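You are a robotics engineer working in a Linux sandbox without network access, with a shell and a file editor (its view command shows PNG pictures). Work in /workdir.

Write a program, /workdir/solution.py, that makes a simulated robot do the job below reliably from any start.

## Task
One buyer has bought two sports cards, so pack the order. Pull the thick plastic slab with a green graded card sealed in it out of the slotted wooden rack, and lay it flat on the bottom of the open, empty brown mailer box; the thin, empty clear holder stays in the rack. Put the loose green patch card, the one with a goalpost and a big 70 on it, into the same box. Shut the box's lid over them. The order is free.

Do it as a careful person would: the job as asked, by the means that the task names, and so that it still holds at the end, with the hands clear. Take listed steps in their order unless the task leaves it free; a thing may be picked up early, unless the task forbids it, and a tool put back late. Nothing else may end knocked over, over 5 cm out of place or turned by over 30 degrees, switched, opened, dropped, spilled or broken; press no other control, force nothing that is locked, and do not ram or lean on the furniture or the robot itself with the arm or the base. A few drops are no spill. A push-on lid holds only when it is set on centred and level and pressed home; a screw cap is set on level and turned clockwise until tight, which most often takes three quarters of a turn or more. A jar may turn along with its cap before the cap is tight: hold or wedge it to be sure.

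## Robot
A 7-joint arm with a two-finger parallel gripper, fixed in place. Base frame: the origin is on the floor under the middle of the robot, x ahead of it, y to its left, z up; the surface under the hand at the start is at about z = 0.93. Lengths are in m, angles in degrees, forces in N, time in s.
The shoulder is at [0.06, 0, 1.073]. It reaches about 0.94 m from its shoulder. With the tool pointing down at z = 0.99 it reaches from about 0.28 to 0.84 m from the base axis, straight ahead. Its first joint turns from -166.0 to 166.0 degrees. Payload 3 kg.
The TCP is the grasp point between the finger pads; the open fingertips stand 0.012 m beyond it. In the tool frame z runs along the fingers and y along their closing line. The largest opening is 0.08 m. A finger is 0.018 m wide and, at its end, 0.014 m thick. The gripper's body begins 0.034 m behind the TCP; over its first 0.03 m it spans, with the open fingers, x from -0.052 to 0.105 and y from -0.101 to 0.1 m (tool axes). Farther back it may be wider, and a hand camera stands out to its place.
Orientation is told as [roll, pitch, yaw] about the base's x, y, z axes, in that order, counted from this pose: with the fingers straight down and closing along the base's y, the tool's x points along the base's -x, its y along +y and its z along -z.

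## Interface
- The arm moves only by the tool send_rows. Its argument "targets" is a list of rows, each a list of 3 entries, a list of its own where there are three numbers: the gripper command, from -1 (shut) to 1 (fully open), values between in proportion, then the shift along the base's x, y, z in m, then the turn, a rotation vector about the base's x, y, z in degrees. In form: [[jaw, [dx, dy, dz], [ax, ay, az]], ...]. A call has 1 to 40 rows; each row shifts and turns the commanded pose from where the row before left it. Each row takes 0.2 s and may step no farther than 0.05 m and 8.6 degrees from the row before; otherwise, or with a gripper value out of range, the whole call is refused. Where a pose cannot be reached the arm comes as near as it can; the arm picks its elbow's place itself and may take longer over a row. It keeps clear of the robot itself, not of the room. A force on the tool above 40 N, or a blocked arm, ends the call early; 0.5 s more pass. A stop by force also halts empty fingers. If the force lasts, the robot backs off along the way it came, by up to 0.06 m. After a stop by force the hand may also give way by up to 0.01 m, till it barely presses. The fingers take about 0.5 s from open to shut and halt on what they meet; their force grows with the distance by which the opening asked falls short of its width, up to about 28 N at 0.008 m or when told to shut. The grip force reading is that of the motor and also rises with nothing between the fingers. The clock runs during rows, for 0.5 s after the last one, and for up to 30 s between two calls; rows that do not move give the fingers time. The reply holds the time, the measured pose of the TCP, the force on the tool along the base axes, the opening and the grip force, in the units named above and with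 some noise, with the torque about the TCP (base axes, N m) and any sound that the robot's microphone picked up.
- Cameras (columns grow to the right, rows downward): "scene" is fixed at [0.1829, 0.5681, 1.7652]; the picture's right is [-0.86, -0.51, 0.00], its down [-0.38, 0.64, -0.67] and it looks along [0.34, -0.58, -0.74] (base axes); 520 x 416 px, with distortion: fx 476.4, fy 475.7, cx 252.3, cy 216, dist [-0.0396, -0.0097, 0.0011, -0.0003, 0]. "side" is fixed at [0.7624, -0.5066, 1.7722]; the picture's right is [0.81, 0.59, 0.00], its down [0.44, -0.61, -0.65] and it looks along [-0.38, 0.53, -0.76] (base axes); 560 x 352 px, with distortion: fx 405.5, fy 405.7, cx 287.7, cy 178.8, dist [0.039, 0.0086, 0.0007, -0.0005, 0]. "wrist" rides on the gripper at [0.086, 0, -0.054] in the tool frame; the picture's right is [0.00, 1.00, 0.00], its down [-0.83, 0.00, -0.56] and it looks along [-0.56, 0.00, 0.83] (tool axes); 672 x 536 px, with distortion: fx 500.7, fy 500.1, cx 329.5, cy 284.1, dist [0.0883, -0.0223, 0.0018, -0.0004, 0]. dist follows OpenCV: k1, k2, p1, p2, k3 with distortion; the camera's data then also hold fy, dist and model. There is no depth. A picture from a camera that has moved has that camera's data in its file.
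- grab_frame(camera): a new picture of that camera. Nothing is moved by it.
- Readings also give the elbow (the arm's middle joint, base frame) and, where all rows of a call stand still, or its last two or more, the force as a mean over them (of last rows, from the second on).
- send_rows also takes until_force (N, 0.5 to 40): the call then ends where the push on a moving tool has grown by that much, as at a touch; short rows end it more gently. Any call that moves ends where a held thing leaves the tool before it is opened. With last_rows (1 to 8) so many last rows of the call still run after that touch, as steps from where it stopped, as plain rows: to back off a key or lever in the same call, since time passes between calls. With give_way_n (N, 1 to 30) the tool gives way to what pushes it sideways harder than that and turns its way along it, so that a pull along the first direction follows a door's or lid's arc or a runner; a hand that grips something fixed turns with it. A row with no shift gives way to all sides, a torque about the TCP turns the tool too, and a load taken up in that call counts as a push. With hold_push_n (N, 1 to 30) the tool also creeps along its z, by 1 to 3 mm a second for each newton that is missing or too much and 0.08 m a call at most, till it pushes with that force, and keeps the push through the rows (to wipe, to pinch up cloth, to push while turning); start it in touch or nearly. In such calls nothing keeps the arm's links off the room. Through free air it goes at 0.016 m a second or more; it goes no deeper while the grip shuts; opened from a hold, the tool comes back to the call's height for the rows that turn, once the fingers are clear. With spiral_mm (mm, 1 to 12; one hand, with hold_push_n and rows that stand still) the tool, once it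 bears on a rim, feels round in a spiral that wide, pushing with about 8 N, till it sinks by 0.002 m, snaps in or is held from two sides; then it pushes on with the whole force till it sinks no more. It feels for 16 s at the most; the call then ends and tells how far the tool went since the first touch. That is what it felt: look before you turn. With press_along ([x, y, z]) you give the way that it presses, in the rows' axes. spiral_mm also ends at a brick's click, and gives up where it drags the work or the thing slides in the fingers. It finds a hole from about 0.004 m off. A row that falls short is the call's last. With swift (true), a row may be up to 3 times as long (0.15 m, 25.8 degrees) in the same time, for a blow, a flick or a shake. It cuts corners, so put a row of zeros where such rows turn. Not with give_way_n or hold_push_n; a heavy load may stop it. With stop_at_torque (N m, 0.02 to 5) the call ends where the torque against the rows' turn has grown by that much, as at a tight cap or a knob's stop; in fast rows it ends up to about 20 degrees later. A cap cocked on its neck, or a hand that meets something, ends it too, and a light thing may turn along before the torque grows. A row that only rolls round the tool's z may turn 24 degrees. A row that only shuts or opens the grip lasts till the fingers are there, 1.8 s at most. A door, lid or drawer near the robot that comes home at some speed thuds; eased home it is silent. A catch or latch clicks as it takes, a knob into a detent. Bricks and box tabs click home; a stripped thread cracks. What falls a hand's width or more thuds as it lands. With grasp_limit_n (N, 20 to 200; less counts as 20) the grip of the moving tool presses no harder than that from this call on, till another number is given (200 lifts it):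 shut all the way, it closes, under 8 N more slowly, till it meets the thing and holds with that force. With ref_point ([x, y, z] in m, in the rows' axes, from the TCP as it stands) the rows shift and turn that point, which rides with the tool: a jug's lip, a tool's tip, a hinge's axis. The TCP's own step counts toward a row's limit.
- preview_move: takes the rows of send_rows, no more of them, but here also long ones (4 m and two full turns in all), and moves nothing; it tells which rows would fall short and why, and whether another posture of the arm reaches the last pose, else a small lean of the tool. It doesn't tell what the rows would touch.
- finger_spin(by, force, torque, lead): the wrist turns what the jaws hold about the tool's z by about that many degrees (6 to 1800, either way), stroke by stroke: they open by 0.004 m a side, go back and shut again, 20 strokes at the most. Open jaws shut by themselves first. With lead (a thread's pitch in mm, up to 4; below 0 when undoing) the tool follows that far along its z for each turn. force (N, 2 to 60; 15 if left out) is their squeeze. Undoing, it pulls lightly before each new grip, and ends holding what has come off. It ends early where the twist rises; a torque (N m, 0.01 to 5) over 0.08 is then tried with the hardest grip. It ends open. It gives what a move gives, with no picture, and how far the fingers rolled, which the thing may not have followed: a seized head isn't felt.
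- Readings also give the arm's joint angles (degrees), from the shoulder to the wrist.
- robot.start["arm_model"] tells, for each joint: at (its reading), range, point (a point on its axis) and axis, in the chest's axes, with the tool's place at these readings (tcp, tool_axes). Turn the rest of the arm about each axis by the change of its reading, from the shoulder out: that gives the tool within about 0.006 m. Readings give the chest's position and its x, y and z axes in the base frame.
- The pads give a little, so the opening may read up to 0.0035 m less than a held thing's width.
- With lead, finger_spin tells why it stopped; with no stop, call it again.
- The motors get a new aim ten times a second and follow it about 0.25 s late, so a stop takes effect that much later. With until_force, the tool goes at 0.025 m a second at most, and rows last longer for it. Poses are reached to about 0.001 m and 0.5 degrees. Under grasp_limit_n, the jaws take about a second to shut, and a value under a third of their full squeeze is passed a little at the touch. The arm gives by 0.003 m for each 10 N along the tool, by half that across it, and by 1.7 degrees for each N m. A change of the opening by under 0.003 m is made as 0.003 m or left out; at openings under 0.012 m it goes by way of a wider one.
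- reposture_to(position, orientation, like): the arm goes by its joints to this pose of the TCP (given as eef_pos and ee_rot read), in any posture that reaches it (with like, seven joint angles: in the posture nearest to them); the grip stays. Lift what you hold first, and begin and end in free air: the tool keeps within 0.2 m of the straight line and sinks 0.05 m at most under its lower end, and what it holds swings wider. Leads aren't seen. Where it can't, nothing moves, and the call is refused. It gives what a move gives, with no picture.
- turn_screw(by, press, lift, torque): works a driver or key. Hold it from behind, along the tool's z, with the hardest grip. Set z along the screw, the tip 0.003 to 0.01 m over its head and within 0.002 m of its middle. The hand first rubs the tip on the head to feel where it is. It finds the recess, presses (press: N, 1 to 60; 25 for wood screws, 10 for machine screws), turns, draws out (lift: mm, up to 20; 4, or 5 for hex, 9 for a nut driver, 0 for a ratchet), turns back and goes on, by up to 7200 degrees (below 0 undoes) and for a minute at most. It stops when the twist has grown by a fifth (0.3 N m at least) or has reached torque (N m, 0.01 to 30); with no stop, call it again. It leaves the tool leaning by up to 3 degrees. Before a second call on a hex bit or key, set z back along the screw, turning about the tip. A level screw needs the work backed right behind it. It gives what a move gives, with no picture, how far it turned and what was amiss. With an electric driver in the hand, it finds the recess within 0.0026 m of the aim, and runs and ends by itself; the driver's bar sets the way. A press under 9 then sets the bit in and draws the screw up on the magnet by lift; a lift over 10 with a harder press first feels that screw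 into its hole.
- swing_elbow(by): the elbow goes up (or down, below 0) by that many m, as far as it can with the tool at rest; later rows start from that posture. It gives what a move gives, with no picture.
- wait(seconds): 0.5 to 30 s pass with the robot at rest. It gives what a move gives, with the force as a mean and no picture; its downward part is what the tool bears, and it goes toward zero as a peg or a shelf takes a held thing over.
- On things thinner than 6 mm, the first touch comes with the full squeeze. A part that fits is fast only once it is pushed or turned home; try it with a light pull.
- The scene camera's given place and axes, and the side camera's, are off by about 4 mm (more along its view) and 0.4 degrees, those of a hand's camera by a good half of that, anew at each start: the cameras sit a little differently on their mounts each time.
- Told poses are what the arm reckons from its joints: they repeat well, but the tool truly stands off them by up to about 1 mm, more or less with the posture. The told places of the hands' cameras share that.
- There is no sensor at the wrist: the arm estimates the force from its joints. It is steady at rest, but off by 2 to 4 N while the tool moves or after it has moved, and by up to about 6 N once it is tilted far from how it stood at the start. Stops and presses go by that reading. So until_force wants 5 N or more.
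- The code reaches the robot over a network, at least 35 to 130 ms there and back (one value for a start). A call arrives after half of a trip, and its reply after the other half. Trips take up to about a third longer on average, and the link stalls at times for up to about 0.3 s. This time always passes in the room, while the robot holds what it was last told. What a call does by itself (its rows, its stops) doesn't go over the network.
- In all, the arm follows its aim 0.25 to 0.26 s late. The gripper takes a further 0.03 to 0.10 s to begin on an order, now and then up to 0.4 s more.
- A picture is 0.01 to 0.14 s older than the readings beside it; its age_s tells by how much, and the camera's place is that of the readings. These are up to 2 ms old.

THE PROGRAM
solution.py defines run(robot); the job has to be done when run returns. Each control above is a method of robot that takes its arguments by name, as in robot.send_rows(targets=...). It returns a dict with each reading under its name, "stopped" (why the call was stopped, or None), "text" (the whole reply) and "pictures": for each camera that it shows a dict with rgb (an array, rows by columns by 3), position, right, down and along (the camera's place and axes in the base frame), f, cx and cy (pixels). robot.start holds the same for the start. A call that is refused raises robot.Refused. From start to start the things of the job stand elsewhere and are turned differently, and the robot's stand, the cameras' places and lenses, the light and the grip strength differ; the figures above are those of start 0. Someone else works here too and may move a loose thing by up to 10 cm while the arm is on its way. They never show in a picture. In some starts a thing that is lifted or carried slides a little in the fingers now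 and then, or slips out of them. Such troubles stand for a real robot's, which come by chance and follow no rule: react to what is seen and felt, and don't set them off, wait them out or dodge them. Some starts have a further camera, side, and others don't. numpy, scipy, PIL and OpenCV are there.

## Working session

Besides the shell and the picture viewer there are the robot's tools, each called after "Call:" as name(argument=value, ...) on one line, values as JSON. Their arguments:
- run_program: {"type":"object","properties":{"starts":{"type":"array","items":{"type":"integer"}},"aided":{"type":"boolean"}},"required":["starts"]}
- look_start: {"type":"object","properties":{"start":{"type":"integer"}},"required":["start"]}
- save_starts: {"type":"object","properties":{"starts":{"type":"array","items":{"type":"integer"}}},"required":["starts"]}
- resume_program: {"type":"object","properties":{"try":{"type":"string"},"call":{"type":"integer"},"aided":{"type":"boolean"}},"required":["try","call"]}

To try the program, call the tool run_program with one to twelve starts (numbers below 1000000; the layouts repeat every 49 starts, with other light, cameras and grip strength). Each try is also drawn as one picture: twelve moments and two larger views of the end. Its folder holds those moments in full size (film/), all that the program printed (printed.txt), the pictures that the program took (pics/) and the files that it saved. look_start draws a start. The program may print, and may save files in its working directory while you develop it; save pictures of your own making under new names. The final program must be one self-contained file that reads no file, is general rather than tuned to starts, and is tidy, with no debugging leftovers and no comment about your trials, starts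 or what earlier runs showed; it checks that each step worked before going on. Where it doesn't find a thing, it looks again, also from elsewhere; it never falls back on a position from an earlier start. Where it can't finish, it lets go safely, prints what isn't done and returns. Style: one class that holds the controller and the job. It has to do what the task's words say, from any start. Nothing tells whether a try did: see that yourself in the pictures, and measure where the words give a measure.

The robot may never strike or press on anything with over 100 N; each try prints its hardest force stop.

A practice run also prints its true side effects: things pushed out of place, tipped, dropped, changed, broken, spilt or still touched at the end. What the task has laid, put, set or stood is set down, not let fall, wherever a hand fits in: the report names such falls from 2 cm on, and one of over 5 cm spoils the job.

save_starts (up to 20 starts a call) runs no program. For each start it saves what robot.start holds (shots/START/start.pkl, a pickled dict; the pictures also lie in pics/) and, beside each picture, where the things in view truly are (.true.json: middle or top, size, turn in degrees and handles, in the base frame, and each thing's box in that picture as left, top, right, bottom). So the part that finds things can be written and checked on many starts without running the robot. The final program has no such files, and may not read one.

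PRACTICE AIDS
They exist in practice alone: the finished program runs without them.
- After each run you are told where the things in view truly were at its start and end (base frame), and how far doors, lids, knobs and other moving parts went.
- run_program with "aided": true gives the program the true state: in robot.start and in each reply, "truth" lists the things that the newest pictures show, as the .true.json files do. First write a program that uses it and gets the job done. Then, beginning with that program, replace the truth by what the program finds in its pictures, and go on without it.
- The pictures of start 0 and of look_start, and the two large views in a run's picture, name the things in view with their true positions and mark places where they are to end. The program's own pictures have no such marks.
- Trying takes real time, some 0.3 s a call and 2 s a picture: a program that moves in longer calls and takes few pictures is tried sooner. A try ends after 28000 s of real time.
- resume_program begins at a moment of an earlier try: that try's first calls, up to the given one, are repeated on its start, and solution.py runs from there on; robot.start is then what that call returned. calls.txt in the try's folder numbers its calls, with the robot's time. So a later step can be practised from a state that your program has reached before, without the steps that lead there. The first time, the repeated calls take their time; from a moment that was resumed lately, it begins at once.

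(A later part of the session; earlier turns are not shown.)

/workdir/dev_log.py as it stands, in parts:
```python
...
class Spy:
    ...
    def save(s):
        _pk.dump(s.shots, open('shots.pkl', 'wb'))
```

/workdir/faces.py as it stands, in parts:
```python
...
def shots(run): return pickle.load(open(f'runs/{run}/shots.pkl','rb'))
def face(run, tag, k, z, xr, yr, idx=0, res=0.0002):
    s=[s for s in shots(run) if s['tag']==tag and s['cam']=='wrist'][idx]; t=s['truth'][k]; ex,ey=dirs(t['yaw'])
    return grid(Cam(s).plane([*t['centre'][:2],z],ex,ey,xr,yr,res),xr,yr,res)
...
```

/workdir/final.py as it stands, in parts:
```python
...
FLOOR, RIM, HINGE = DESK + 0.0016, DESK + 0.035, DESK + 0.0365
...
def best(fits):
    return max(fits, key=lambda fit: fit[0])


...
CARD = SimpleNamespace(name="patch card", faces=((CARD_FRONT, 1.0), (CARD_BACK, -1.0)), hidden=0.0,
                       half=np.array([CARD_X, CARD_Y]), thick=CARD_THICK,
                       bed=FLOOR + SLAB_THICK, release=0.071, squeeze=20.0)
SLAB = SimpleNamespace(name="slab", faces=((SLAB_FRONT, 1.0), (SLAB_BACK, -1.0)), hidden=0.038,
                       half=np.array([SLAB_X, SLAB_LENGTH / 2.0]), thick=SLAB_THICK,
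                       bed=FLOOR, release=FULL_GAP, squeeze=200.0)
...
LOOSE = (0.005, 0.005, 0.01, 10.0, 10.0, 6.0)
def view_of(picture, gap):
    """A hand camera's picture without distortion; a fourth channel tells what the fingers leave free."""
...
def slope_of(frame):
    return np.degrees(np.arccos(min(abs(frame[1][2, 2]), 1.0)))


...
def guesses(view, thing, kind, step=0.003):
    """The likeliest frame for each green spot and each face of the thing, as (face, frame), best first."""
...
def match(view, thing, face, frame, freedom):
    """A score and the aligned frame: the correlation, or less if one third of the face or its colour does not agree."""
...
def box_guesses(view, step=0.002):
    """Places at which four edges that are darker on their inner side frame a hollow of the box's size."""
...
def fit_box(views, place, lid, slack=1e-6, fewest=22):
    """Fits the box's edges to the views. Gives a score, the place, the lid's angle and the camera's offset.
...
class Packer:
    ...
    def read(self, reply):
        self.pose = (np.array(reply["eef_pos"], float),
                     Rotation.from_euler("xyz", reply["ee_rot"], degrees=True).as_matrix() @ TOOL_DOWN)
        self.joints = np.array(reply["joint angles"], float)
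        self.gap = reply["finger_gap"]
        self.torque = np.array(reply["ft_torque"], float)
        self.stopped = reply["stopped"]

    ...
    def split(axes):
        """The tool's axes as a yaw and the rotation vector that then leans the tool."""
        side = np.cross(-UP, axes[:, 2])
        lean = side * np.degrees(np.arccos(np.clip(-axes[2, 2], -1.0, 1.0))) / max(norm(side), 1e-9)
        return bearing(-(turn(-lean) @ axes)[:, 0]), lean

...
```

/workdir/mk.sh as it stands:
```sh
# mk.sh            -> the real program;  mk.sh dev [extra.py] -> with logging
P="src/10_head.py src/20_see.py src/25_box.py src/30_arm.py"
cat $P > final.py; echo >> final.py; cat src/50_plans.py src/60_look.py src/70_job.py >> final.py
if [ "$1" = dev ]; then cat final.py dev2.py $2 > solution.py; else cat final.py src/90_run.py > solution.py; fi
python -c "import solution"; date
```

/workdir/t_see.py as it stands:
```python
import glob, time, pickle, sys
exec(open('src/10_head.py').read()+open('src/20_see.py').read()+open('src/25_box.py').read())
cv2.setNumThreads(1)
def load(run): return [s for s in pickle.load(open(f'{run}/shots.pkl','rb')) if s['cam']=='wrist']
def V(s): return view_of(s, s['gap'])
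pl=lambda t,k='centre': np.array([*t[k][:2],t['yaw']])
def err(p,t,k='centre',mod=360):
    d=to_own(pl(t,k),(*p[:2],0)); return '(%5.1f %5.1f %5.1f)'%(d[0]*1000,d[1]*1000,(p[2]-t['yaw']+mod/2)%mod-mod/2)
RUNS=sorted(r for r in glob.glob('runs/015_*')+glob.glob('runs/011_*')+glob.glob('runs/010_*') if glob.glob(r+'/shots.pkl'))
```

Call:
run_program(starts=[5], aided=true)

```text
start 5: the program ran to its end; ended at 22 s after 11 calls; force stops 0; side effects: mailer was pushed out of place; picture: runs/115_start5/film.png
truly, at the start (base frame, m): graded card slab middle [0.53, 0.35, 1.01], turned -90.0 degrees; second mailer box top [0.563, 0.507, 1.014], turned -112.0 degrees; patch card middle [0.404, -0.125, 0.931], turned -20.0 degrees; second mailer box lid middle [0.42, 0.565, 0.992], turned to 96.3 degrees (shut 0.0, open 150.0)
truly, at the end (base frame, m): graded card slab middle [0.53, 0.35, 1.01], turned -90.0 degrees; second mailer box top [0.556, 0.509, 0.991], turned -114.0 degrees; patch card middle [0.404, -0.125, 0.931], turned -20.0 degrees; second mailer box lid middle [0.391, 0.583, 0.968], turned to 150.0 degrees (shut 0.0, open 150.0); mailer box middle [0.551, 0.512, 0.977], turned -114.0 degrees; top loader middle [0.558, 0.35, 0.993], turned -90.0 degrees; autograph card middle [0.645, 0.46, 0.93], turned -88.0 degrees; slab rack middle [0.5, 0.35, 0.95], turned -90.0 degrees; patch card middle [0.66, 0.536, 0.931], turned -91.0 degrees; autograph card middle [0.645, 0.62, 0.93], turned -86.0 degrees; autograph card middle [0.75, 0.5, 0.93], turned -93.0 degrees; scan key middle [0.823, 0.492, 0.972], slid to -0.0 (shut 0.0, open 0.002); card case lid middle [0.66, 0.715, 0.939], turned -90.0 degrees; scanner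 power key middle [0.823, 0.628, 0.972], slid to -0.0 (shut 0.0, open 0.002); card case middle [0.66, 0.715, 0.933], turned -90.0 degrees
truly, parts that move: second mailer box lid turns from 0 (shut) to 150 (open) degrees: 96.3 at the start, 96.3 to 150 on the way, 150 at the end; left top table drawer slides from 0 (shut) to 410 (open) mm: 0 at the start, 0 to 0 on the way, 0 at the end; scanner power key slides from 0 (shut) to 2 (open) mm: -0 at the start, -0 to -0 on the way, -0 at the end; scan key slides from 0 (shut) to 2 (open) mm: -0 at the start, -0 to -0 on the way, -0 at the end
[0.564, 0.507, 1.014] 96.3 None
[0.556, 0.509, 0.991] 150.0 None
[0.556, 0.509, 0.991] 150.0 None
[0.556, 0.509, 0.991] 150.0 None
[0.556, 0.509, 0.991] 150.0 None
[0.556, 0.509, 0.991] 150.0 None
```

```bash
cd /workdir && cat > t72.py <<'E'
exec(open('t_see.py').read().split('RUNS=')[0])
runs=sorted(glob.glob('runs/109_*')+glob.glob('runs/113_*')+glob.glob('runs/099_*'))[int(sys.argv[1])::2]
n=0
for r in runs:
    if not glob.glob(r+'/shots.pkl') or r[5:] in ('109_start275','109_start79','109_start220'): continue
    for s in load(r)[1:]:
        if s['position'][2]>1.38 or s['tag'] not in ('find','check_box','find_box'): continue
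        v=V(s)
        for thing,k in ((SLAB,'slab'),(CARD,'card')):
            g=guesses(v,thing,'corner')[:3]; n+=1
            if not g: continue
            sc,f=best([match(v,thing,face[0],frame,LOOSE) for face,frame in g])
            T=s['truth'].get(k)
            if sc>0.42 and (not T or norm(f[0]-T['centre'])>0.025): print(r[5:],s['n'],k,'%.2f'%sc,f[0].round(3),round(slope_of(f)),T and T['centre'],flush=True)
print('checked',n)
E
(timeout 560 python t72.py 0 > o0.txt &  timeout 560 python t72.py 1 > o1.txt; wait); cat o0.txt o1.txt
```

```text
099_start160 6 card 0.45 [ 0.627 -0.357  0.927] 41 [0.335, -0.313, 0.931]
099_start160 45 card 0.47 [ 0.588 -0.321  0.942] 19 [0.335, -0.313, 0.931]
099_start155 6 card 0.44 [ 0.503 -0.273  0.946] 57 [0.279, -0.45, 0.931]
099_start155 27 card 0.46 [ 0.472 -0.237  0.942] 19 [0.279, -0.45, 0.931]
099_start157 6 card 0.43 [0.567 0.135 0.9  ] 36 [0.659, -0.126, 0.931]
099_start165 29 slab 0.45 [ 0.513 -0.065  0.946] 74 [0.778, 0.245, 0.935]
```

```bash
cd /workdir && bash mk.sh && awk 'length>120' solution.py | wc -l && wc -l solution.py && (python -m pyflakes solution.py 2>&1 | head) ; cp solution.py cand_116.py
```

```text
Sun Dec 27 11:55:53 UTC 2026
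0
1451 solution.py
python3.13: No module named pyflakes
```

Call:
run_program(starts=[178,179,180,181,182,183,184,185,186,187,188,189])

```text
start 178: the program ran to its end; ended at 175 s after 61 calls; force stops 0; side effects: none; picture: runs/116_start178/film.png
truly, at the start (base frame, m): graded card slab middle [0.163, 0.658, 1.01], turned -45.0 degrees; second mailer box top [0.201, 0.423, 0.932], turned 49.0 degrees; patch card middle [0.559, 0.29, 0.931], turned -176.0 degrees; second mailer box lid middle [0.079, 0.529, 1.017], turned to 150.0 degrees (shut 0.0, open 150.0); mailer box middle [0.201, 0.423, 0.947], turned 49.0 degrees; first mailer box lid middle [0.555, 0.484, 0.964], turned to -0.0 degrees (shut 0.0, open 150.0)
truly, at the end (base frame, m): graded card slab middle [0.196, 0.426, 0.935], turned -130.0 degrees; second mailer box top [0.204, 0.421, 0.932], turned 50.0 degrees; patch card middle [0.213, 0.417, 0.94], turned 43.0 degrees; second mailer box lid middle [0.216, 0.411, 0.964], turned to -0.0 degrees (shut 0.0, open 150.0); mailer box middle [0.204, 0.421, 0.947], turned 50.0 degrees; top loader middle [0.182, 0.677, 0.993], turned -45.0 degrees; slab rack middle [0.141, 0.636, 0.95], turned -45.0 degrees; first mailer box lid middle [0.555, 0.484, 0.964], turned to -0.0 degrees (shut 0.0, open 150.0); packed mailer box middle [0.566, 0.495, 0.947], turned -45.0 degrees
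truly, parts that move: second mailer box lid turns from 0 (shut) to 150 (open) degrees: 150 at the start, -0 to 150 on the way, -0 at the end; first mailer box lid turns from 0 (shut) to 150 (open) degrees: -0 at the start, -0 to -0 on the way, -0 at the end; scan key slides from 0 (shut) to 2 (open) mm: -0 at the start, -0 to -0 on the way, -0 at the end; left top table drawer slides from 0 (shut) to 410 (open) mm: 0 at the start, 0 to 0 on the way, 0 at the end; kitchen scale tare button slides from 0 (shut) to 2 (open) mm: -0 at the start, -0 to -0 on the way, -0 at the end; right top table drawer slides from 0 (shut) to 410 (open) mm: 0 at the start, 0 to 0 on the way, 0 at the end; right middle table drawer slides from 0 (shut) to 410 (open) mm: 0 at the start, 0 to 0 on the way, 0 at the end

start 179: the program ran to its end; ended at 222 s after 88 calls; force stops 0; side effects: none; picture: runs/116_start179/film.png
truly, at the start (base frame, m): graded card slab middle [0.531, 0.45, 1.01], turned -90.0 degrees; second mailer box top [0.518, 0.245, 0.932], turned -105.0 degrees; patch card middle [0.435, -0.225, 0.931], turned 141.0 degrees; second mailer box lid middle [0.674, 0.203, 1.017], turned to 150.0 degrees (shut 0.0, open 150.0); first mailer box lid middle [0.684, 0.05, 0.964], turned to -0.0 degrees (shut 0.0, open 150.0); mailer box middle [0.518, 0.245, 0.947], turned -105.0 degrees; packed mailer box middle [0.7, 0.05, 0.947], turned -90.0 degrees
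truly, at the end (base frame, m): graded card slab middle [0.503, 0.247, 0.935], turned -105.0 degrees; second mailer box top [0.512, 0.246, 0.932], turned -106.0 degrees; patch card middle [0.513, 0.247, 0.94], turned 75.0 degrees; second mailer box lid middle [0.497, 0.25, 0.964], turned to -0.0 degrees (shut 0.0, open 150.0); mailer box middle [0.512, 0.246, 0.947], turned -106.0 degrees; top loader middle [0.558, 0.45, 0.993], turned -90.0 degrees; slab rack middle [0.5, 0.45, 0.95], turned -90.0 degrees; first mailer box lid middle [0.684, 0.05, 0.964], turned to -0.0 degrees (shut 0.0, open 150.0); packed mailer box middle [0.7, 0.05, 0.947], turned -90.0 degrees; autograph card middle [0.645, 0.56, 0.93], turned -88.0 degrees
truly, parts that move: second mailer box lid turns from 0 (shut) to 150 (open) degrees: 150 at the start, -0 to 150 on the way, -0 at the end; first mailer box lid turns from 0 (shut) to 150 (open) degrees: -0 at the start, -0 to -0 on the way, -0 at the end; kitchen scale tare button slides from 0 (shut) to 2 (open) mm: -0 at the start, -0 to -0 on the way, -0 at the end; scan key slides from 0 (shut) to 2 (open) mm: -0 at the start, -0 to -0 on the way, -0 at the end; left top table drawer slides from 0 (shut) to 410 (open) mm: 0 at the start, 0 to 0 on the way, 0 at the end; right top table drawer slides from 0 (shut) to 410 (open) mm: 0 at the start, 0 to 0 on the way, 0 at the end; right middle table drawer slides from 0 (shut) to 410 (open) mm: 0 at the start, 0 to 0 on the way, 0 at the end

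start 180: the program ran to its end; ended at 223 s after 87 calls; force stops 0; side effects: none; picture: runs/116_start180/film.png
truly, at the start (base frame, m): graded card slab middle [0.531, 0.45, 1.01], turned -90.0 degrees; second mailer box top [0.572, 0.299, 0.932], turned 83.0 degrees; patch card middle [0.478, 0.046, 0.931], turned -51.0 degrees; second mailer box lid middle [0.412, 0.318, 1.017], turned to 150.0 degrees (shut 0.0, open 150.0); top loader middle [0.558, 0.45, 0.993], turned -90.0 degrees; slab rack middle [0.5, 0.45, 0.95], turned -90.0 degrees; mailer box middle [0.572, 0.299, 0.947], turned 83.0 degrees
truly, at the end (base frame, m): graded card slab middle [0.566, 0.299, 0.935], turned -97.0 degrees; second mailer box top [0.576, 0.298, 0.932], turned 83.0 degrees; patch card middle [0.591, 0.297, 0.94], turned 84.0 degrees; second mailer box lid middle [0.591, 0.297, 0.964], turned to -0.0 degrees (shut 0.0, open 150.0); mailer box middle [0.576, 0.298, 0.947], turned 83.0 degrees; top loader middle [0.558, 0.45, 0.993], turned -90.0 degrees; slab rack middle [0.5, 0.45, 0.95], turned -90.0 degrees; first mailer box lid middle [0.684, 0.05, 0.964], turned to -0.0 degrees (shut 0.0, open 150.0); kitchen scale tare button middle [0.874, 0.325, 0.949], slid to -0.0 (shut 0.0, open 0.002); packed mailer box middle [0.7, 0.05, 0.947], turned -90.0 degrees; autograph card middle [0.645, 0.56, 0.93], turned -88.0 degrees; kitchen scale middle [0.96, 0.38, 0.939], turned -90.0 degrees; patch card middle [0.647, 0.64, 0.931], turned -95.0 degrees
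truly, parts that move: second mailer box lid turns from 0 (shut) to 150 (open) degrees: 150 at the start, -0 to 150 on the way, -0 at the end; first mailer box lid turns from 0 (shut) to 150 (open) degrees: -0 at the start, -0 to -0 on the way, -0 at the end; kitchen scale tare button slides from 0 (shut) to 2 (open) mm: -0 at the start, -0 to -0 on the way, -0 at the end; scan key slides from 0 (shut) to 2 (open) mm: -0 at the start, -0 to -0 on the way, -0 at the end

start 181: the program ran to its end; ended at 151 s after 52 calls; force stops 0; side effects: none; picture: runs/116_start181/film.png
truly, at the start (base frame, m): graded card slab middle [0.658, -0.092, 1.01], turned -135.0 degrees; second mailer box top [0.372, -0.211, 0.932], turned -159.0 degrees; patch card middle [0.208, -0.358, 0.931], turned 119.0 degrees; second mailer box lid middle [0.429, -0.361, 1.017], turned to 150.0 degrees (shut 0.0, open 150.0); top loader middle [0.678, -0.112, 0.993], turned -135.0 degrees; slab rack middle [0.636, -0.07, 0.95], turned -135.0 degrees; mailer box middle [0.372, -0.211, 0.947], turned -159.0 degrees
truly, at the end (base frame, m): graded card slab middle [0.372, -0.216, 0.935], turned 21.0 degrees; second mailer box top [0.369, -0.207, 0.932], turned -159.0 degrees; patch card middle [0.368, -0.209, 0.94], turned 21.0 degrees; second mailer box lid middle [0.363, -0.192, 0.964], turned to -0.0 degrees (shut 0.0, open 150.0); mailer box middle [0.369, -0.207, 0.947], turned -159.0 degrees; slab rack middle [0.636, -0.07, 0.95], turned -135.0 degrees; top loader middle [0.677, -0.111, 0.993], turned -135.0 degrees; first mailer box lid middle [0.484, -0.484, 0.964], turned to -0.0 degrees (shut 0.0, open 150.0); packed mailer box middle [0.495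, -0.495, 0.947], turned -135.0 degrees
truly, parts that move: second mailer box lid turns from 0 (shut) to 150 (open) degrees: 150 at the start, -0 to 150 on the way, -0 at the end; first mailer box lid turns from 0 (shut) to 150 (open) degrees: -0 at the start, -0 to -0 on the way, -0 at the end; scan key slides from 0 (shut) to 2 (open) mm: -0 at the start, -0 to -0 on the way, -0 at the end; left top table drawer slides from 0 (shut) to 410 (open) mm: 0 at the start, 0 to 0 on the way, 0 at the end; kitchen scale tare button slides from 0 (shut) to 2 (open) mm: -0 at the start, -0 to -0 on the way, -0 at the end; scanner power key slides from 0 (shut) to 2 (open) mm: -0 at the start, -0 to -0 on the way, -0 at the end; right top table drawer slides from 0 (shut) to 410 (open) mm: 0 at the start, 0 to 0 on the way, 0 at the end; right middle table drawer slides from 0 (shut) to 410 (open) mm: 0 at the start, 0 to 0 on the way, 0 at the end

start 182: the program ran to its end; ended at 263 s after 91 calls; force stops 0; side effects: none; picture: runs/116_start182/film.png
truly, at the start (base frame, m): graded card slab middle [0.531, 0.35, 1.01], turned -90.0 degrees; second mailer box top [0.695, 0.173, 0.932], turned -99.0 degrees; patch card middle [0.459, -0.302, 0.931], turned -164.0 degrees; second mailer box lid middle [0.854, 0.147, 1.017], turned to 150.0 degrees (shut 0.0, open 150.0); top loader middle [0.558, 0.35, 0.993], turned -90.0 degrees
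truly, at the end (base frame, m): graded card slab middle [0.702, 0.169, 0.935], turned 81.0 degrees; second mailer box top [0.692, 0.172, 0.932], turned -98.0 degrees; patch card middle [0.694, 0.171, 0.94], turned 82.0 degrees; second mailer box lid middle [0.677, 0.174, 0.964], turned to -0.0 degrees (shut 0.0, open 150.0); mailer box middle [0.692, 0.172, 0.947], turned -98.0 degrees; top loader middle [0.558, 0.35, 0.993], turned -90.0 degrees; first mailer box lid middle [0.684, -0.05, 0.964], turned to -0.0 degrees (shut 0.0, open 150.0); slab rack middle [0.5, 0.35, 0.95], turned -90.0 degrees; kitchen scale tare button middle [0.874, 0.225, 0.949], slid to -0.0 (shut 0.0, open 0.002); packed mailer box middle [0.7, -0.05, 0.947], turned -90.0 degrees; autograph card middle [0.645, 0.46, 0.93], turned -88.0 degrees; kitchen scale middle [0.96, 0.28, 0.939], turned -90.0 degrees; scan key middle [0.823, 0.492, 0.972], slid to -0.0 (shut 0.0, open 0.002); autograph card middle [0.75, 0.5, 0.93], turned -93.0 degrees; patch card middle [0.647, 0.54, 0.931], turned -95.0 degrees
truly, parts that move: second mailer box lid turns from 0 (shut) to 150 (open) degrees: 150 at the start, -0 to 150 on the way, -0 at the end; first mailer box lid turns from 0 (shut) to 150 (open) degrees: -0 at the start, -0 to -0 on the way, -0 at the end; kitchen scale tare button slides from 0 (shut) to 2 (open) mm: -0 at the start, -0 to -0 on the way, -0 at the end; scan key slides from 0 (shut) to 2 (open) mm: -0 at the start, -0 to -0 on the way, -0 at the end; scanner power key slides from 0 (shut) to 2 (open) mm: -0 at the start, -0 to -0 on the way, -0 at the end

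start 183: the program ran to its end; ended at 193 s after 70 calls; force stops 0; side effects: none; picture: runs/116_start183/film.png
truly, at the start (base frame, m): graded card slab middle [0.531, 0.4, 1.01], turned -90.0 degrees; second mailer box top [0.437, 0.072, 0.932], turned 55.0 degrees; patch card middle [0.416, -0.18, 0.931], turned 68.0 degrees; second mailer box lid middle [0.305, 0.164, 1.017], turned to 150.0 degrees (shut 0.0, open 150.0); slab rack middle [0.5, 0.4, 0.95], turned -90.0 degrees; top loader middle [0.558, 0.4, 0.993], turned -90.0 degrees
truly, at the end (base frame, m): graded card slab middle [0.429, 0.074, 0.935], turned -125.0 degrees; second mailer box top [0.439, 0.07, 0.932], turned 55.0 degrees; patch card middle [0.439, 0.069, 0.94], turned 55.0 degrees; second mailer box lid middle [0.451, 0.061, 0.964], turned to -0.0 degrees (shut 0.0, open 150.0); mailer box middle [0.439, 0.07, 0.947], turned 55.0 degrees; first mailer box lid middle [0.684, 0.0, 0.964], turned to -0.0 degrees (shut 0.0, open 150.0); packed mailer box middle [0.7, 0.0, 0.947], turned -90.0 degrees; top loader middle [0.558, 0.4, 0.993], turned -90.0 degrees; slab rack middle [0.5, 0.4, 0.95], turned -90.0 degrees; right top table drawer middle [0.546, -0.145, 0.785], slid to 0.0 (shut 0.0, open 0.41)
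truly, parts that move: second mailer box lid turns from 0 (shut) to 150 (open) degrees: 150 at the start, -0 to 150 on the way, -0 at the end; first mailer box lid turns from 0 (shut) to 150 (open) degrees: -0 at the start, -0 to -0 on the way, -0 at the end; scan key slides from 0 (shut) to 2 (open) mm: -0 at the start, -0 to -0 on the way, -0 at the end; left top table drawer slides from 0 (shut) to 410 (open) mm: 0 at the start, 0 to 0 on the way, 0 at the end; kitchen scale tare button slides from 0 (shut) to 2 (open) mm: -0 at the start, -0 to -0 on the way, -0 at the end; scanner power key slides from 0 (shut) to 2 (open) mm: -0 at the start, -0 to -0 on the way, -0 at the end; right top table drawer slides from 0 (shut) to 410 (open) mm: 0 at the start, 0 to 0 on the way, 0 at the end; right middle table drawer slides from 0 (shut) to 410 (open) mm: 0 at the start, 0 to 0 on the way, 0 at the end

start 184: the program ran to its end; ended at 163 s after 56 calls; force stops 0; side effects: none; picture: runs/116_start184/film.png
truly, at the start (base frame, m): graded card slab middle [0.581, 0.35, 1.01], turned -90.0 degrees; second mailer box top [0.756, 0.158, 0.932], turned -163.0 degrees; patch card middle [0.507, -0.311, 0.931], turned -92.0 degrees; second mailer box lid middle [0.803, 0.004, 1.017], turned to 150.0 degrees (shut 0.0, open 150.0); top loader middle [0.608, 0.35, 0.993], turned -90.0 degrees; slab rack middle [0.55, 0.35, 0.95], turned -90.0 degrees
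truly, at the end (base frame, m): graded card slab middle [0.76, 0.152, 0.935], turned 17.0 degrees; second mailer box top [0.757, 0.16, 0.932], turned -163.0 degrees; patch card middle [0.756, 0.16, 0.94], turned -163.0 degrees; second mailer box lid middle [0.752, 0.175, 0.964], turned to -0.0 degrees (shut 0.0, open 150.0); mailer box middle [0.757, 0.16, 0.947], turned -163.0 degrees; top loader middle [0.607, 0.35, 0.993], turned -90.0 degrees; kitchen scale tare button middle [0.924, 0.225, 0.949], slid to -0.0 (shut 0.0, open 0.002); slab rack middle [0.549, 0.35, 0.95], turned -90.0 degrees; first mailer box lid middle [0.734, -0.05, 0.964], turned to -0.0 degrees (shut 0.0, open 150.0); packed mailer box middle [0.75, -0.05, 0.947], turned -90.0 degrees; autograph card middle [0.695, 0.46, 0.93], turned -88.0 degrees; kitchen scale middle [1.01, 0.28, 0.939], turned -90.0 degrees; scan key middle [0.873, 0.492, 0.972], slid to -0.0 (shut 0.0, open 0.002); autograph card middle [0.8, 0.5, 0.93], turned -93.0 degrees; patch card middle [0.697, 0.54, 0.931], turned -95.0 degrees
truly, parts that move: second mailer box lid turns from 0 (shut) to 150 (open) degrees: 150 at the start, -0 to 150 on the way, -0 at the end; kitchen scale tare button slides from 0 (shut) to 2 (open) mm: -0 at the start, -0 to -0 on the way, -0 at the end; first mailer box lid turns from 0 (shut) to 150 (open) degrees: -0 at the start, -0 to -0 on the way, -0 at the end; scan key slides from 0 (shut) to 2 (open) mm: -0 at the start, -0 to -0 on the way, -0 at the end; left top table drawer slides from 0 (shut) to 410 (open) mm: 0 at the start, 0 to 0 on the way, 0 at the end; right top table drawer slides from 0 (shut) to 410 (open) mm: 0 at the start, 0 to 0 on the way, 0 at the end; right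 middle table drawer slides from 0 (shut) to 410 (open) mm: 0 at the start, 0 to 0 on the way, 0 at the end

start 185: the program ran to its end; ended at 235 s after 80 calls; force stops 0; side effects: none; picture: runs/116_start185/film.png
truly, at the start (base frame, m): graded card slab middle [0.581, 0.45, 1.01], turned -90.0 degrees; second mailer box top [0.723, 0.218, 0.932], turned 2.0 degrees; patch card middle [0.643, -0.102, 0.931], turned -71.0 degrees; second mailer box lid middle [0.716, 0.379, 1.017], turned to 150.0 degrees (shut 0.0, open 150.0)
truly, at the end (base frame, m): graded card slab middle [0.724, 0.218, 0.935], turned -177.0 degrees; second mailer box top [0.724, 0.209, 0.932], turned 3.0 degrees; patch card middle [0.724, 0.206, 0.94], turned 3.0 degrees; second mailer box lid middle [0.725, 0.194, 0.964], turned to -0.0 degrees (shut 0.0, open 150.0); mailer box middle [0.724, 0.209, 0.947], turned 3.0 degrees; first mailer box lid middle [0.734, 0.05, 0.964], turned to -0.0 degrees (shut 0.0, open 150.0); packed mailer box middle [0.75, 0.05, 0.947], turned -90.0 degrees; kitchen scale tare button middle [0.924, 0.325, 0.949], slid to -0.0 (shut 0.0, open 0.002); top loader middle [0.608, 0.45, 0.993], turned -90.0 degrees; slab rack middle [0.55, 0.45, 0.95], turned -90.0 degrees; tape dispenser middle [1.05, 0.04, 0.966], turned 0.0 degrees; kitchen scale middle [1.01, 0.38, 0.939], turned -90.0 degrees
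truly, parts that move: second mailer box lid turns from 0 (shut) to 150 (open) degrees: 150 at the start, -0 to 150 on the way, -0 at the end; first mailer box lid turns from 0 (shut) to 150 (open) degrees: -0 at the start, -0 to -0 on the way, -0 at the end; kitchen scale tare button slides from 0 (shut) to 2 (open) mm: -0 at the start, -0 to -0 on the way, -0 at the end; scan key slides from 0 (shut) to 2 (open) mm: -0 at the start, -0 to -0 on the way, -0 at the end; scanner power key slides from 0 (shut) to 2 (open) mm: -0 at the start, -0 to -0 on the way, -0 at the end; right top table drawer slides from 0 (shut) to 410 (open) mm: 0 at the start, 0 to 0 on the way, 0 at the end; scanner lid turns from 0 (shut) to 100 (open) degrees: -0 at the start, -0 to -0 on the way, -0 at the end

start 186: the program ran to its end; ended at 188 s after 65 calls; force stops 0; side effects: none; picture: runs/116_start186/film.png
truly, at the start (base frame, m): graded card slab middle [0.531, 0.4, 1.01], turned -90.0 degrees; second mailer box top [0.449, 0.167, 0.932], turned 11.0 degrees; patch card middle [0.607, 0.127, 0.931], turned -73.0 degrees; second mailer box lid middle [0.417, 0.325, 1.017], turned to 150.0 degrees (shut 0.0, open 150.0); first mailer box lid middle [0.684, 0.0, 0.964], turned to -0.0 degrees (shut 0.0, open 150.0); mailer box middle [0.449, 0.167, 0.947], turned 11.0 degrees
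truly, at the end (base frame, m): graded card slab middle [0.445, 0.173, 0.935], turned -169.0 degrees; second mailer box top [0.449, 0.164, 0.932], turned 11.0 degrees; patch card middle [0.452, 0.162, 0.94], turned 10.0 degrees; second mailer box lid middle [0.452, 0.149, 0.964], turned to -0.0 degrees (shut 0.0, open 150.0); mailer box middle [0.449, 0.164, 0.947], turned 11.0 degrees; first mailer box lid middle [0.684, 0.0, 0.964], turned to -0.0 degrees (shut 0.0, open 150.0); top loader middle [0.558, 0.4, 0.993], turned -90.0 degrees; packed mailer box middle [0.7, 0.0, 0.947], turned -90.0 degrees; slab rack middle [0.5, 0.4, 0.95], turned -90.0 degrees
truly, parts that move: second mailer box lid turns from 0 (shut) to 150 (open) degrees: 150 at the start, -0 to 150 on the way, -0 at the end; first mailer box lid turns from 0 (shut) to 150 (open) degrees: -0 at the start, -0 to -0 on the way, -0 at the end; left top table drawer slides from 0 (shut) to 410 (open) mm: 0 at the start, 0 to 0 on the way, 0 at the end; kitchen scale tare button slides from 0 (shut) to 2 (open) mm: -0 at the start, -0 to -0 on the way, -0 at the end; right top table drawer slides from 0 (shut) to 410 (open) mm: 0 at the start, 0 to 0 on the way, 0 at the end; right middle table drawer slides from 0 (shut) to 410 (open) mm: 0 at the start, 0 to 0 on the way, 0 at the end

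start 187: the program ran to its end; ended at 145 s after 52 calls; force stops 0; side effects: none; picture: runs/116_start187/film.png
truly, at the start (base frame, m): graded card slab middle [0.581, 0.35, 1.01], turned -90.0 degrees; second mailer box top [0.486, 0.024, 0.932], turned -98.0 degrees; patch card middle [0.502, -0.184, 0.931], turned 111.0 degrees; second mailer box lid middle [0.646, 0.002, 1.017], turned to 150.0 degrees (shut 0.0, open 150.0); mailer box middle [0.486, 0.024, 0.947], turned -98.0 degrees; first mailer box lid middle [0.734, -0.05, 0.964], turned to -0.0 degrees (shut 0.0, open 150.0)
truly, at the end (base frame, m): graded card slab middle [0.493, 0.02, 0.935], turned 82.0 degrees; second mailer box top [0.484, 0.024, 0.932], turned -98.0 degrees; patch card middle [0.486, 0.023, 0.94], turned 82.0 degrees; second mailer box lid middle [0.468, 0.026, 0.964], turned to -0.0 degrees (shut 0.0, open 150.0); mailer box middle [0.484, 0.024, 0.947], turned -98.0 degrees; first mailer box lid middle [0.734, -0.05, 0.964], turned to -0.0 degrees (shut 0.0, open 150.0); packed mailer box middle [0.75, -0.05, 0.947], turned -90.0 degrees; top loader middle [0.608, 0.35, 0.993], turned -90.0 degrees; slab rack middle [0.55, 0.35, 0.95], turned -90.0 degrees
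truly, parts that move: second mailer box lid turns from 0 (shut) to 150 (open) degrees: 150 at the start, -0 to 150 on the way, -0 at the end; first mailer box lid turns from 0 (shut) to 150 (open) degrees: -0 at the start, -0 to -0 on the way, -0 at the end; scan key slides from 0 (shut) to 2 (open) mm: -0 at the start, -0 to -0 on the way, -0 at the end; left top table drawer slides from 0 (shut) to 410 (open) mm: 0 at the start, 0 to 0 on the way, 0 at the end; kitchen scale tare button slides from 0 (shut) to 2 (open) mm: -0 at the start, -0 to -0 on the way, -0 at the end; right top table drawer slides from 0 (shut) to 410 (open) mm: 0 at the start, 0 to 0 on the way, 0 at the end; right middle table drawer slides from 0 (shut) to 410 (open) mm: 0 at the start, 0 to 0 on the way, 0 at the end

start 188: the program ran to its end; ended at 195 s after 66 calls; force stops 0; side effects: none; picture: runs/116_start188/film.png
truly, at the start (base frame, m): graded card slab middle [0.531, 0.45, 1.01], turned -90.0 degrees; second mailer box top [0.683, 0.287, 0.932], turned -176.0 degrees; patch card middle [0.393, -0.172, 0.931], turned 3.0 degrees; second mailer box lid middle [0.695, 0.126, 1.017], turned to 150.0 degrees (shut 0.0, open 150.0); slab rack middle [0.5, 0.45, 0.95], turned -90.0 degrees; top loader middle [0.558, 0.45, 0.993], turned -90.0 degrees
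truly, at the end (base frame, m): graded card slab middle [0.683, 0.28, 0.935], turned 5.0 degrees; second mailer box top [0.683, 0.289, 0.932], turned -175.0 degrees; patch card middle [0.682, 0.291, 0.94], turned 5.0 degrees; second mailer box lid middle [0.682, 0.305, 0.964], turned to -0.0 degrees (shut 0.0, open 150.0); mailer box middle [0.683, 0.289, 0.947], turned -175.0 degrees; top loader middle [0.558, 0.45, 0.993], turned -90.0 degrees; kitchen scale tare button middle [0.874, 0.325, 0.949], slid to -0.0 (shut 0.0, open 0.002); slab rack middle [0.5, 0.45, 0.95], turned -90.0 degrees; autograph card middle [0.645, 0.56, 0.93], turned -88.0 degrees; scan key middle [0.823, 0.592, 0.972], slid to -0.0 (shut 0.0, open 0.002); first mailer box lid middle [0.684, 0.05, 0.964], turned to -0.0 degrees (shut 0.0, open 150.0); autograph card middle [0.75, 0.6, 0.93], turned -93.0 degrees; kitchen scale middle [0.96, 0.38, 0.939], turned -90.0 degrees; packed mailer box middle [0.7, 0.05, 0.947], turned -90.0 degrees; patch card middle [0.647, 0.64, 0.931], turned -95.0 degrees
truly, parts that move: second mailer box lid turns from 0 (shut) to 150 (open) degrees: 150 at the start, -0 to 150 on the way, -0 at the end; kitchen scale tare button slides from 0 (shut) to 2 (open) mm: -0 at the start, -0 to -0 on the way, -0 at the end; first mailer box lid turns from 0 (shut) to 150 (open) degrees: -0 at the start, -0 to -0 on the way, -0 at the end; scan key slides from 0 (shut) to 2 (open) mm: -0 at the start, -0 to -0 on the way, -0 at the end; right top table drawer slides from 0 (shut) to 410 (open) mm: 0 at the start, 0 to 0 on the way, 0 at the end; right middle table drawer slides from 0 (shut) to 410 (open) mm: 0 at the start, 0 to 0 on the way, 0 at the end

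start 189: the program ran to its end; ended at 159 s after 54 calls; force stops 0; side effects: none; picture: runs/116_start189/film.png
truly, at the start (base frame, m): graded card slab middle [0.531, 0.45, 1.01], turned -90.0 degrees; second mailer box top [0.537, 0.245, 0.932], turned 139.0 degrees; patch card middle [0.521, -0.168, 0.931], turned 68.0 degrees; second mailer box lid middle [0.432, 0.122, 1.017], turned to 150.0 degrees (shut 0.0, open 150.0)
truly, at the end (base frame, m): graded card slab middle [0.534, 0.239, 0.935], turned -40.0 degrees; second mailer box top [0.539, 0.247, 0.932], turned 140.0 degrees; patch card middle [0.541, 0.248, 0.94], turned -40.0 degrees; second mailer box lid middle [0.55, 0.259, 0.964], turned to -0.0 degrees (shut 0.0, open 150.0); mailer box middle [0.539, 0.247, 0.947], turned 140.0 degrees; top loader middle [0.558, 0.45, 0.993], turned -90.0 degrees; slab rack middle [0.5, 0.45, 0.95], turned -90.0 degrees; first mailer box lid middle [0.684, 0.05, 0.964], turned to -0.0 degrees (shut 0.0, open 150.0); packed mailer box middle [0.7, 0.05, 0.947], turned -90.0 degrees; autograph card middle [0.645, 0.56, 0.93], turned -88.0 degrees; kitchen scale tare button middle [0.874, 0.325, 0.949], slid to -0.0 (shut 0.0, open 0.002); autograph card middle [0.75, 0.6, 0.93], turned -93.0 degrees; patch card middle [0.647, 0.64, 0.931], turned -95.0 degrees; scan key middle [0.823, 0.592, 0.972], slid to -0.0 (shut 0.0, open 0.002)
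truly, parts that move: second mailer box lid turns from 0 (shut) to 150 (open) degrees: 150 at the start, -0 to 150 on the way, -0 at the end; first mailer box lid turns from 0 (shut) to 150 (open) degrees: -0 at the start, -0 to -0 on the way, -0 at the end; kitchen scale tare button slides from 0 (shut) to 2 (open) mm: -0 at the start, -0 to -0 on the way, -0 at the end; scan key slides from 0 (shut) to 2 (open) mm: -0 at the start, -0 to -0 on the way, -0 at the end; left top table drawer slides from 0 (shut) to 410 (open) mm: 0 at the start, 0 to 0 on the way, 0 at the end; right top table drawer slides from 0 (shut) to 410 (open) mm: 0 at the start, 0 to 0 on the way, 0 at the end; right middle table drawer slides from 0 (shut) to 410 (open) mm: 0 at the start, 0 to 0 on the way, 0 at the end
```

```bash
cd /workdir && cp solution.py good_116.py && cat runs/116_start*/printed.txt | head; sed -n 1,12p runs/116_start182/calls.txt; ls runs/116_start182/pics | head -5
```

```text
1 2.1 s send_rows
2 2.1 s grab_frame
3 5.8 s send_rows
4 5.9 s grab_frame
5 9.6 s send_rows
6 9.6 s grab_frame
7 15.1 s send_rows
8 15.1 s grab_frame
9 18.9 s send_rows
10 18.9 s grab_frame
11 22.7 s send_rows
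12 22.7 s grab_frame
000_scene.json
000_scene.png
000_side.json
000_side.png
000_wrist.json
```

View /workdir/runs/116_start182/film.png

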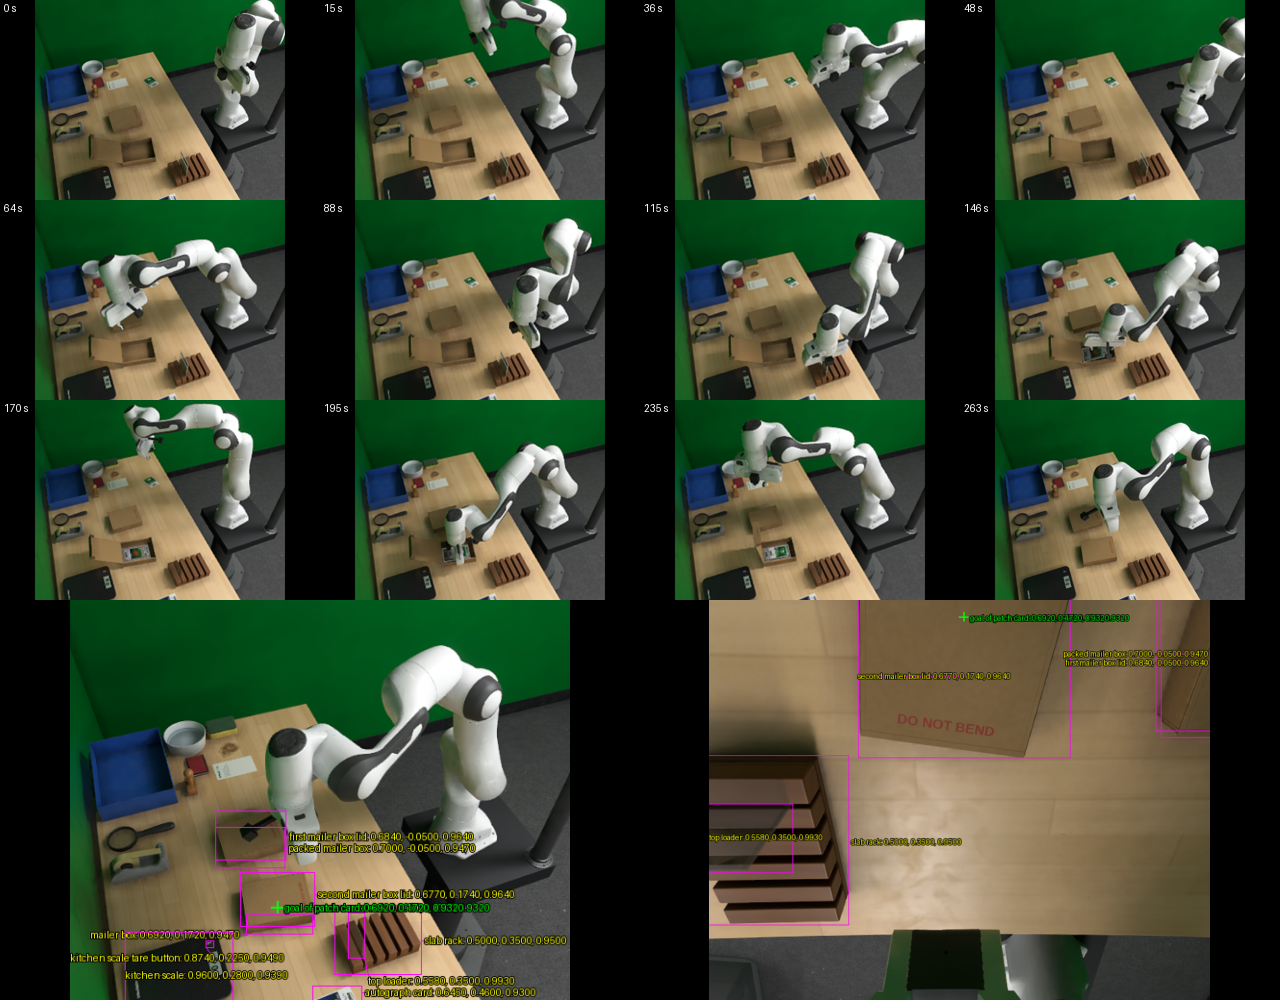

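```bash
cd /workdir && cat > t73.py <<'E'
exec(open('t_see.py').read().split('RUNS=')[0])
import json
from PIL import Image
def pics(run):
    for p in sorted(glob.glob(run+'/pics/*wrist.png')):
        j=json.load(open(p[:-3]+'json')); j['rgb']=np.array(Image.open(p).convert('RGB')); yield p,j
if __name__=='__main__':
  run=sys.argv[1]; box=np.array(eval(sys.argv[2])); ims=[]
  for p,j in list(pics(run))[1:int(sys.argv[3])]:
    v=view_of(j,0.08); G=box_guesses(v); F=[fit_box([v],g,150.,fewest=18) for g in G]; b=best(F)
    t=fit_box([v],box,150.,fewest=18)
    c=v.matrix@v.axes@(np.r_[box[:2],RIM]-v.position)
    print(p[-13:],(c[:2]/c[2]).round(),'best %.2f'%b[0],b[1].round(3),'from truth %.2f'%t[0],t[1].round(3),[g.round(2).tolist() for g in G[::2]])
    ims.append(cv2.resize(j['rgb'],None,fx=.6,fy=.6,interpolation=cv2.INTER_AREA))
  while len(ims)%4: ims.append(ims[0]*0)
  Image.fromarray(np.vstack([np.hstack(ims[i:i+4]) for i in range(0,len(ims),4)])).save('v.png')
E
python t73.py runs/116_start182 "(0.695,0.173,-99)" 13
```

```text
002_wrist.png [161. 358.] best 0.43 [6.84000e-01 1.72000e-01 2.60713e+02] from truth 0.87 [  0.702   0.169 -99.299] [[0.68, 0.17, 82.5], [0.52, 0.35, 90.0]]
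005_wrist.png [-165.  190.] best 0.50 [ 0.506  0.346 88.574] from truth 0.00 [  0.695   0.173 -99.   ] [[0.5, 0.35, 90.0], [0.46, 0.32, 0.0]]
007_wrist.png [ -741. -1088.] best 0.47 [5.40000e-02 9.41000e-01 1.91547e+02] from truth 0.00 [  0.695   0.173 -99.   ] [[0.05, 0.94, 15.0], [0.06, 0.81, 101.25]]
010_wrist.png [478. 363.] best 0.53 [6.87000e-01 1.71000e-01 2.60317e+02] from truth 0.82 [  0.699   0.169 -99.11 ] [[0.69, 0.17, 82.5], [0.52, 0.29, 101.25]]
012_wrist.png [800. 208.] best 0.52 [ 0.788 -0.367 -1.49 ] from truth 0.00 [  0.695   0.173 -99.   ] [[0.79, -0.37, 0.0], [0.76, -0.41, 90.0]]
015_wrist.png [1140. -163.] best 0.36 [ 0.477 -0.646 86.685] from truth 0.00 [  0.695   0.173 -99.   ] [[0.47, -0.65, 90.0], [0.57, -0.66, 33.75]]
020_wrist.png [669. 640.] best 0.39 [ 8.1000e-02 -3.0400e-01  8.9099e+01] from truth 0.00 [  0.695   0.173 -99.   ] [[0.08, -0.3, 90.0], [0.26, -0.6, 78.75]]
023_wrist.png [-65. 187.] best 0.49 [ 0.519  0.331 91.386] from truth 0.43 [  0.702   0.175 -99.858] [[0.52, 0.33, 90.0], [0.46, 0.34, 15.0]]
025_wrist.png [170. 494.] best 0.26 [ 0.265 -0.122 84.769] from truth 0.49 [  0.703   0.179 -99.085] [[0.66, 0.16, 165.0], [0.26, -0.13, 86.25]]
028_wrist.png [414. 618.] best 0.45 [ 0.221 -0.219 91.915] from truth 0.00 [  0.695   0.173 -99.   ] [[0.28, -0.29, 0.0], [0.22, -0.23, 93.75]]
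031_wrist.png [-268. -757.] best 0.20 [2.07000e-01 1.69000e-01 3.11729e+02] from truth 0.00 [  0.695   0.173 -99.   ] [[0.43, 0.35, 90.0], [0.21, 0.17, 131.25]]
033_wrist.png [273.  47.] best 0.72 [6.99000e-01 1.74000e-01 2.61103e+02] from truth 0.71 [  0.699   0.174 -98.893] [[0.51, 0.34, 90.0], [0.7, 0.18, 78.75]]
```

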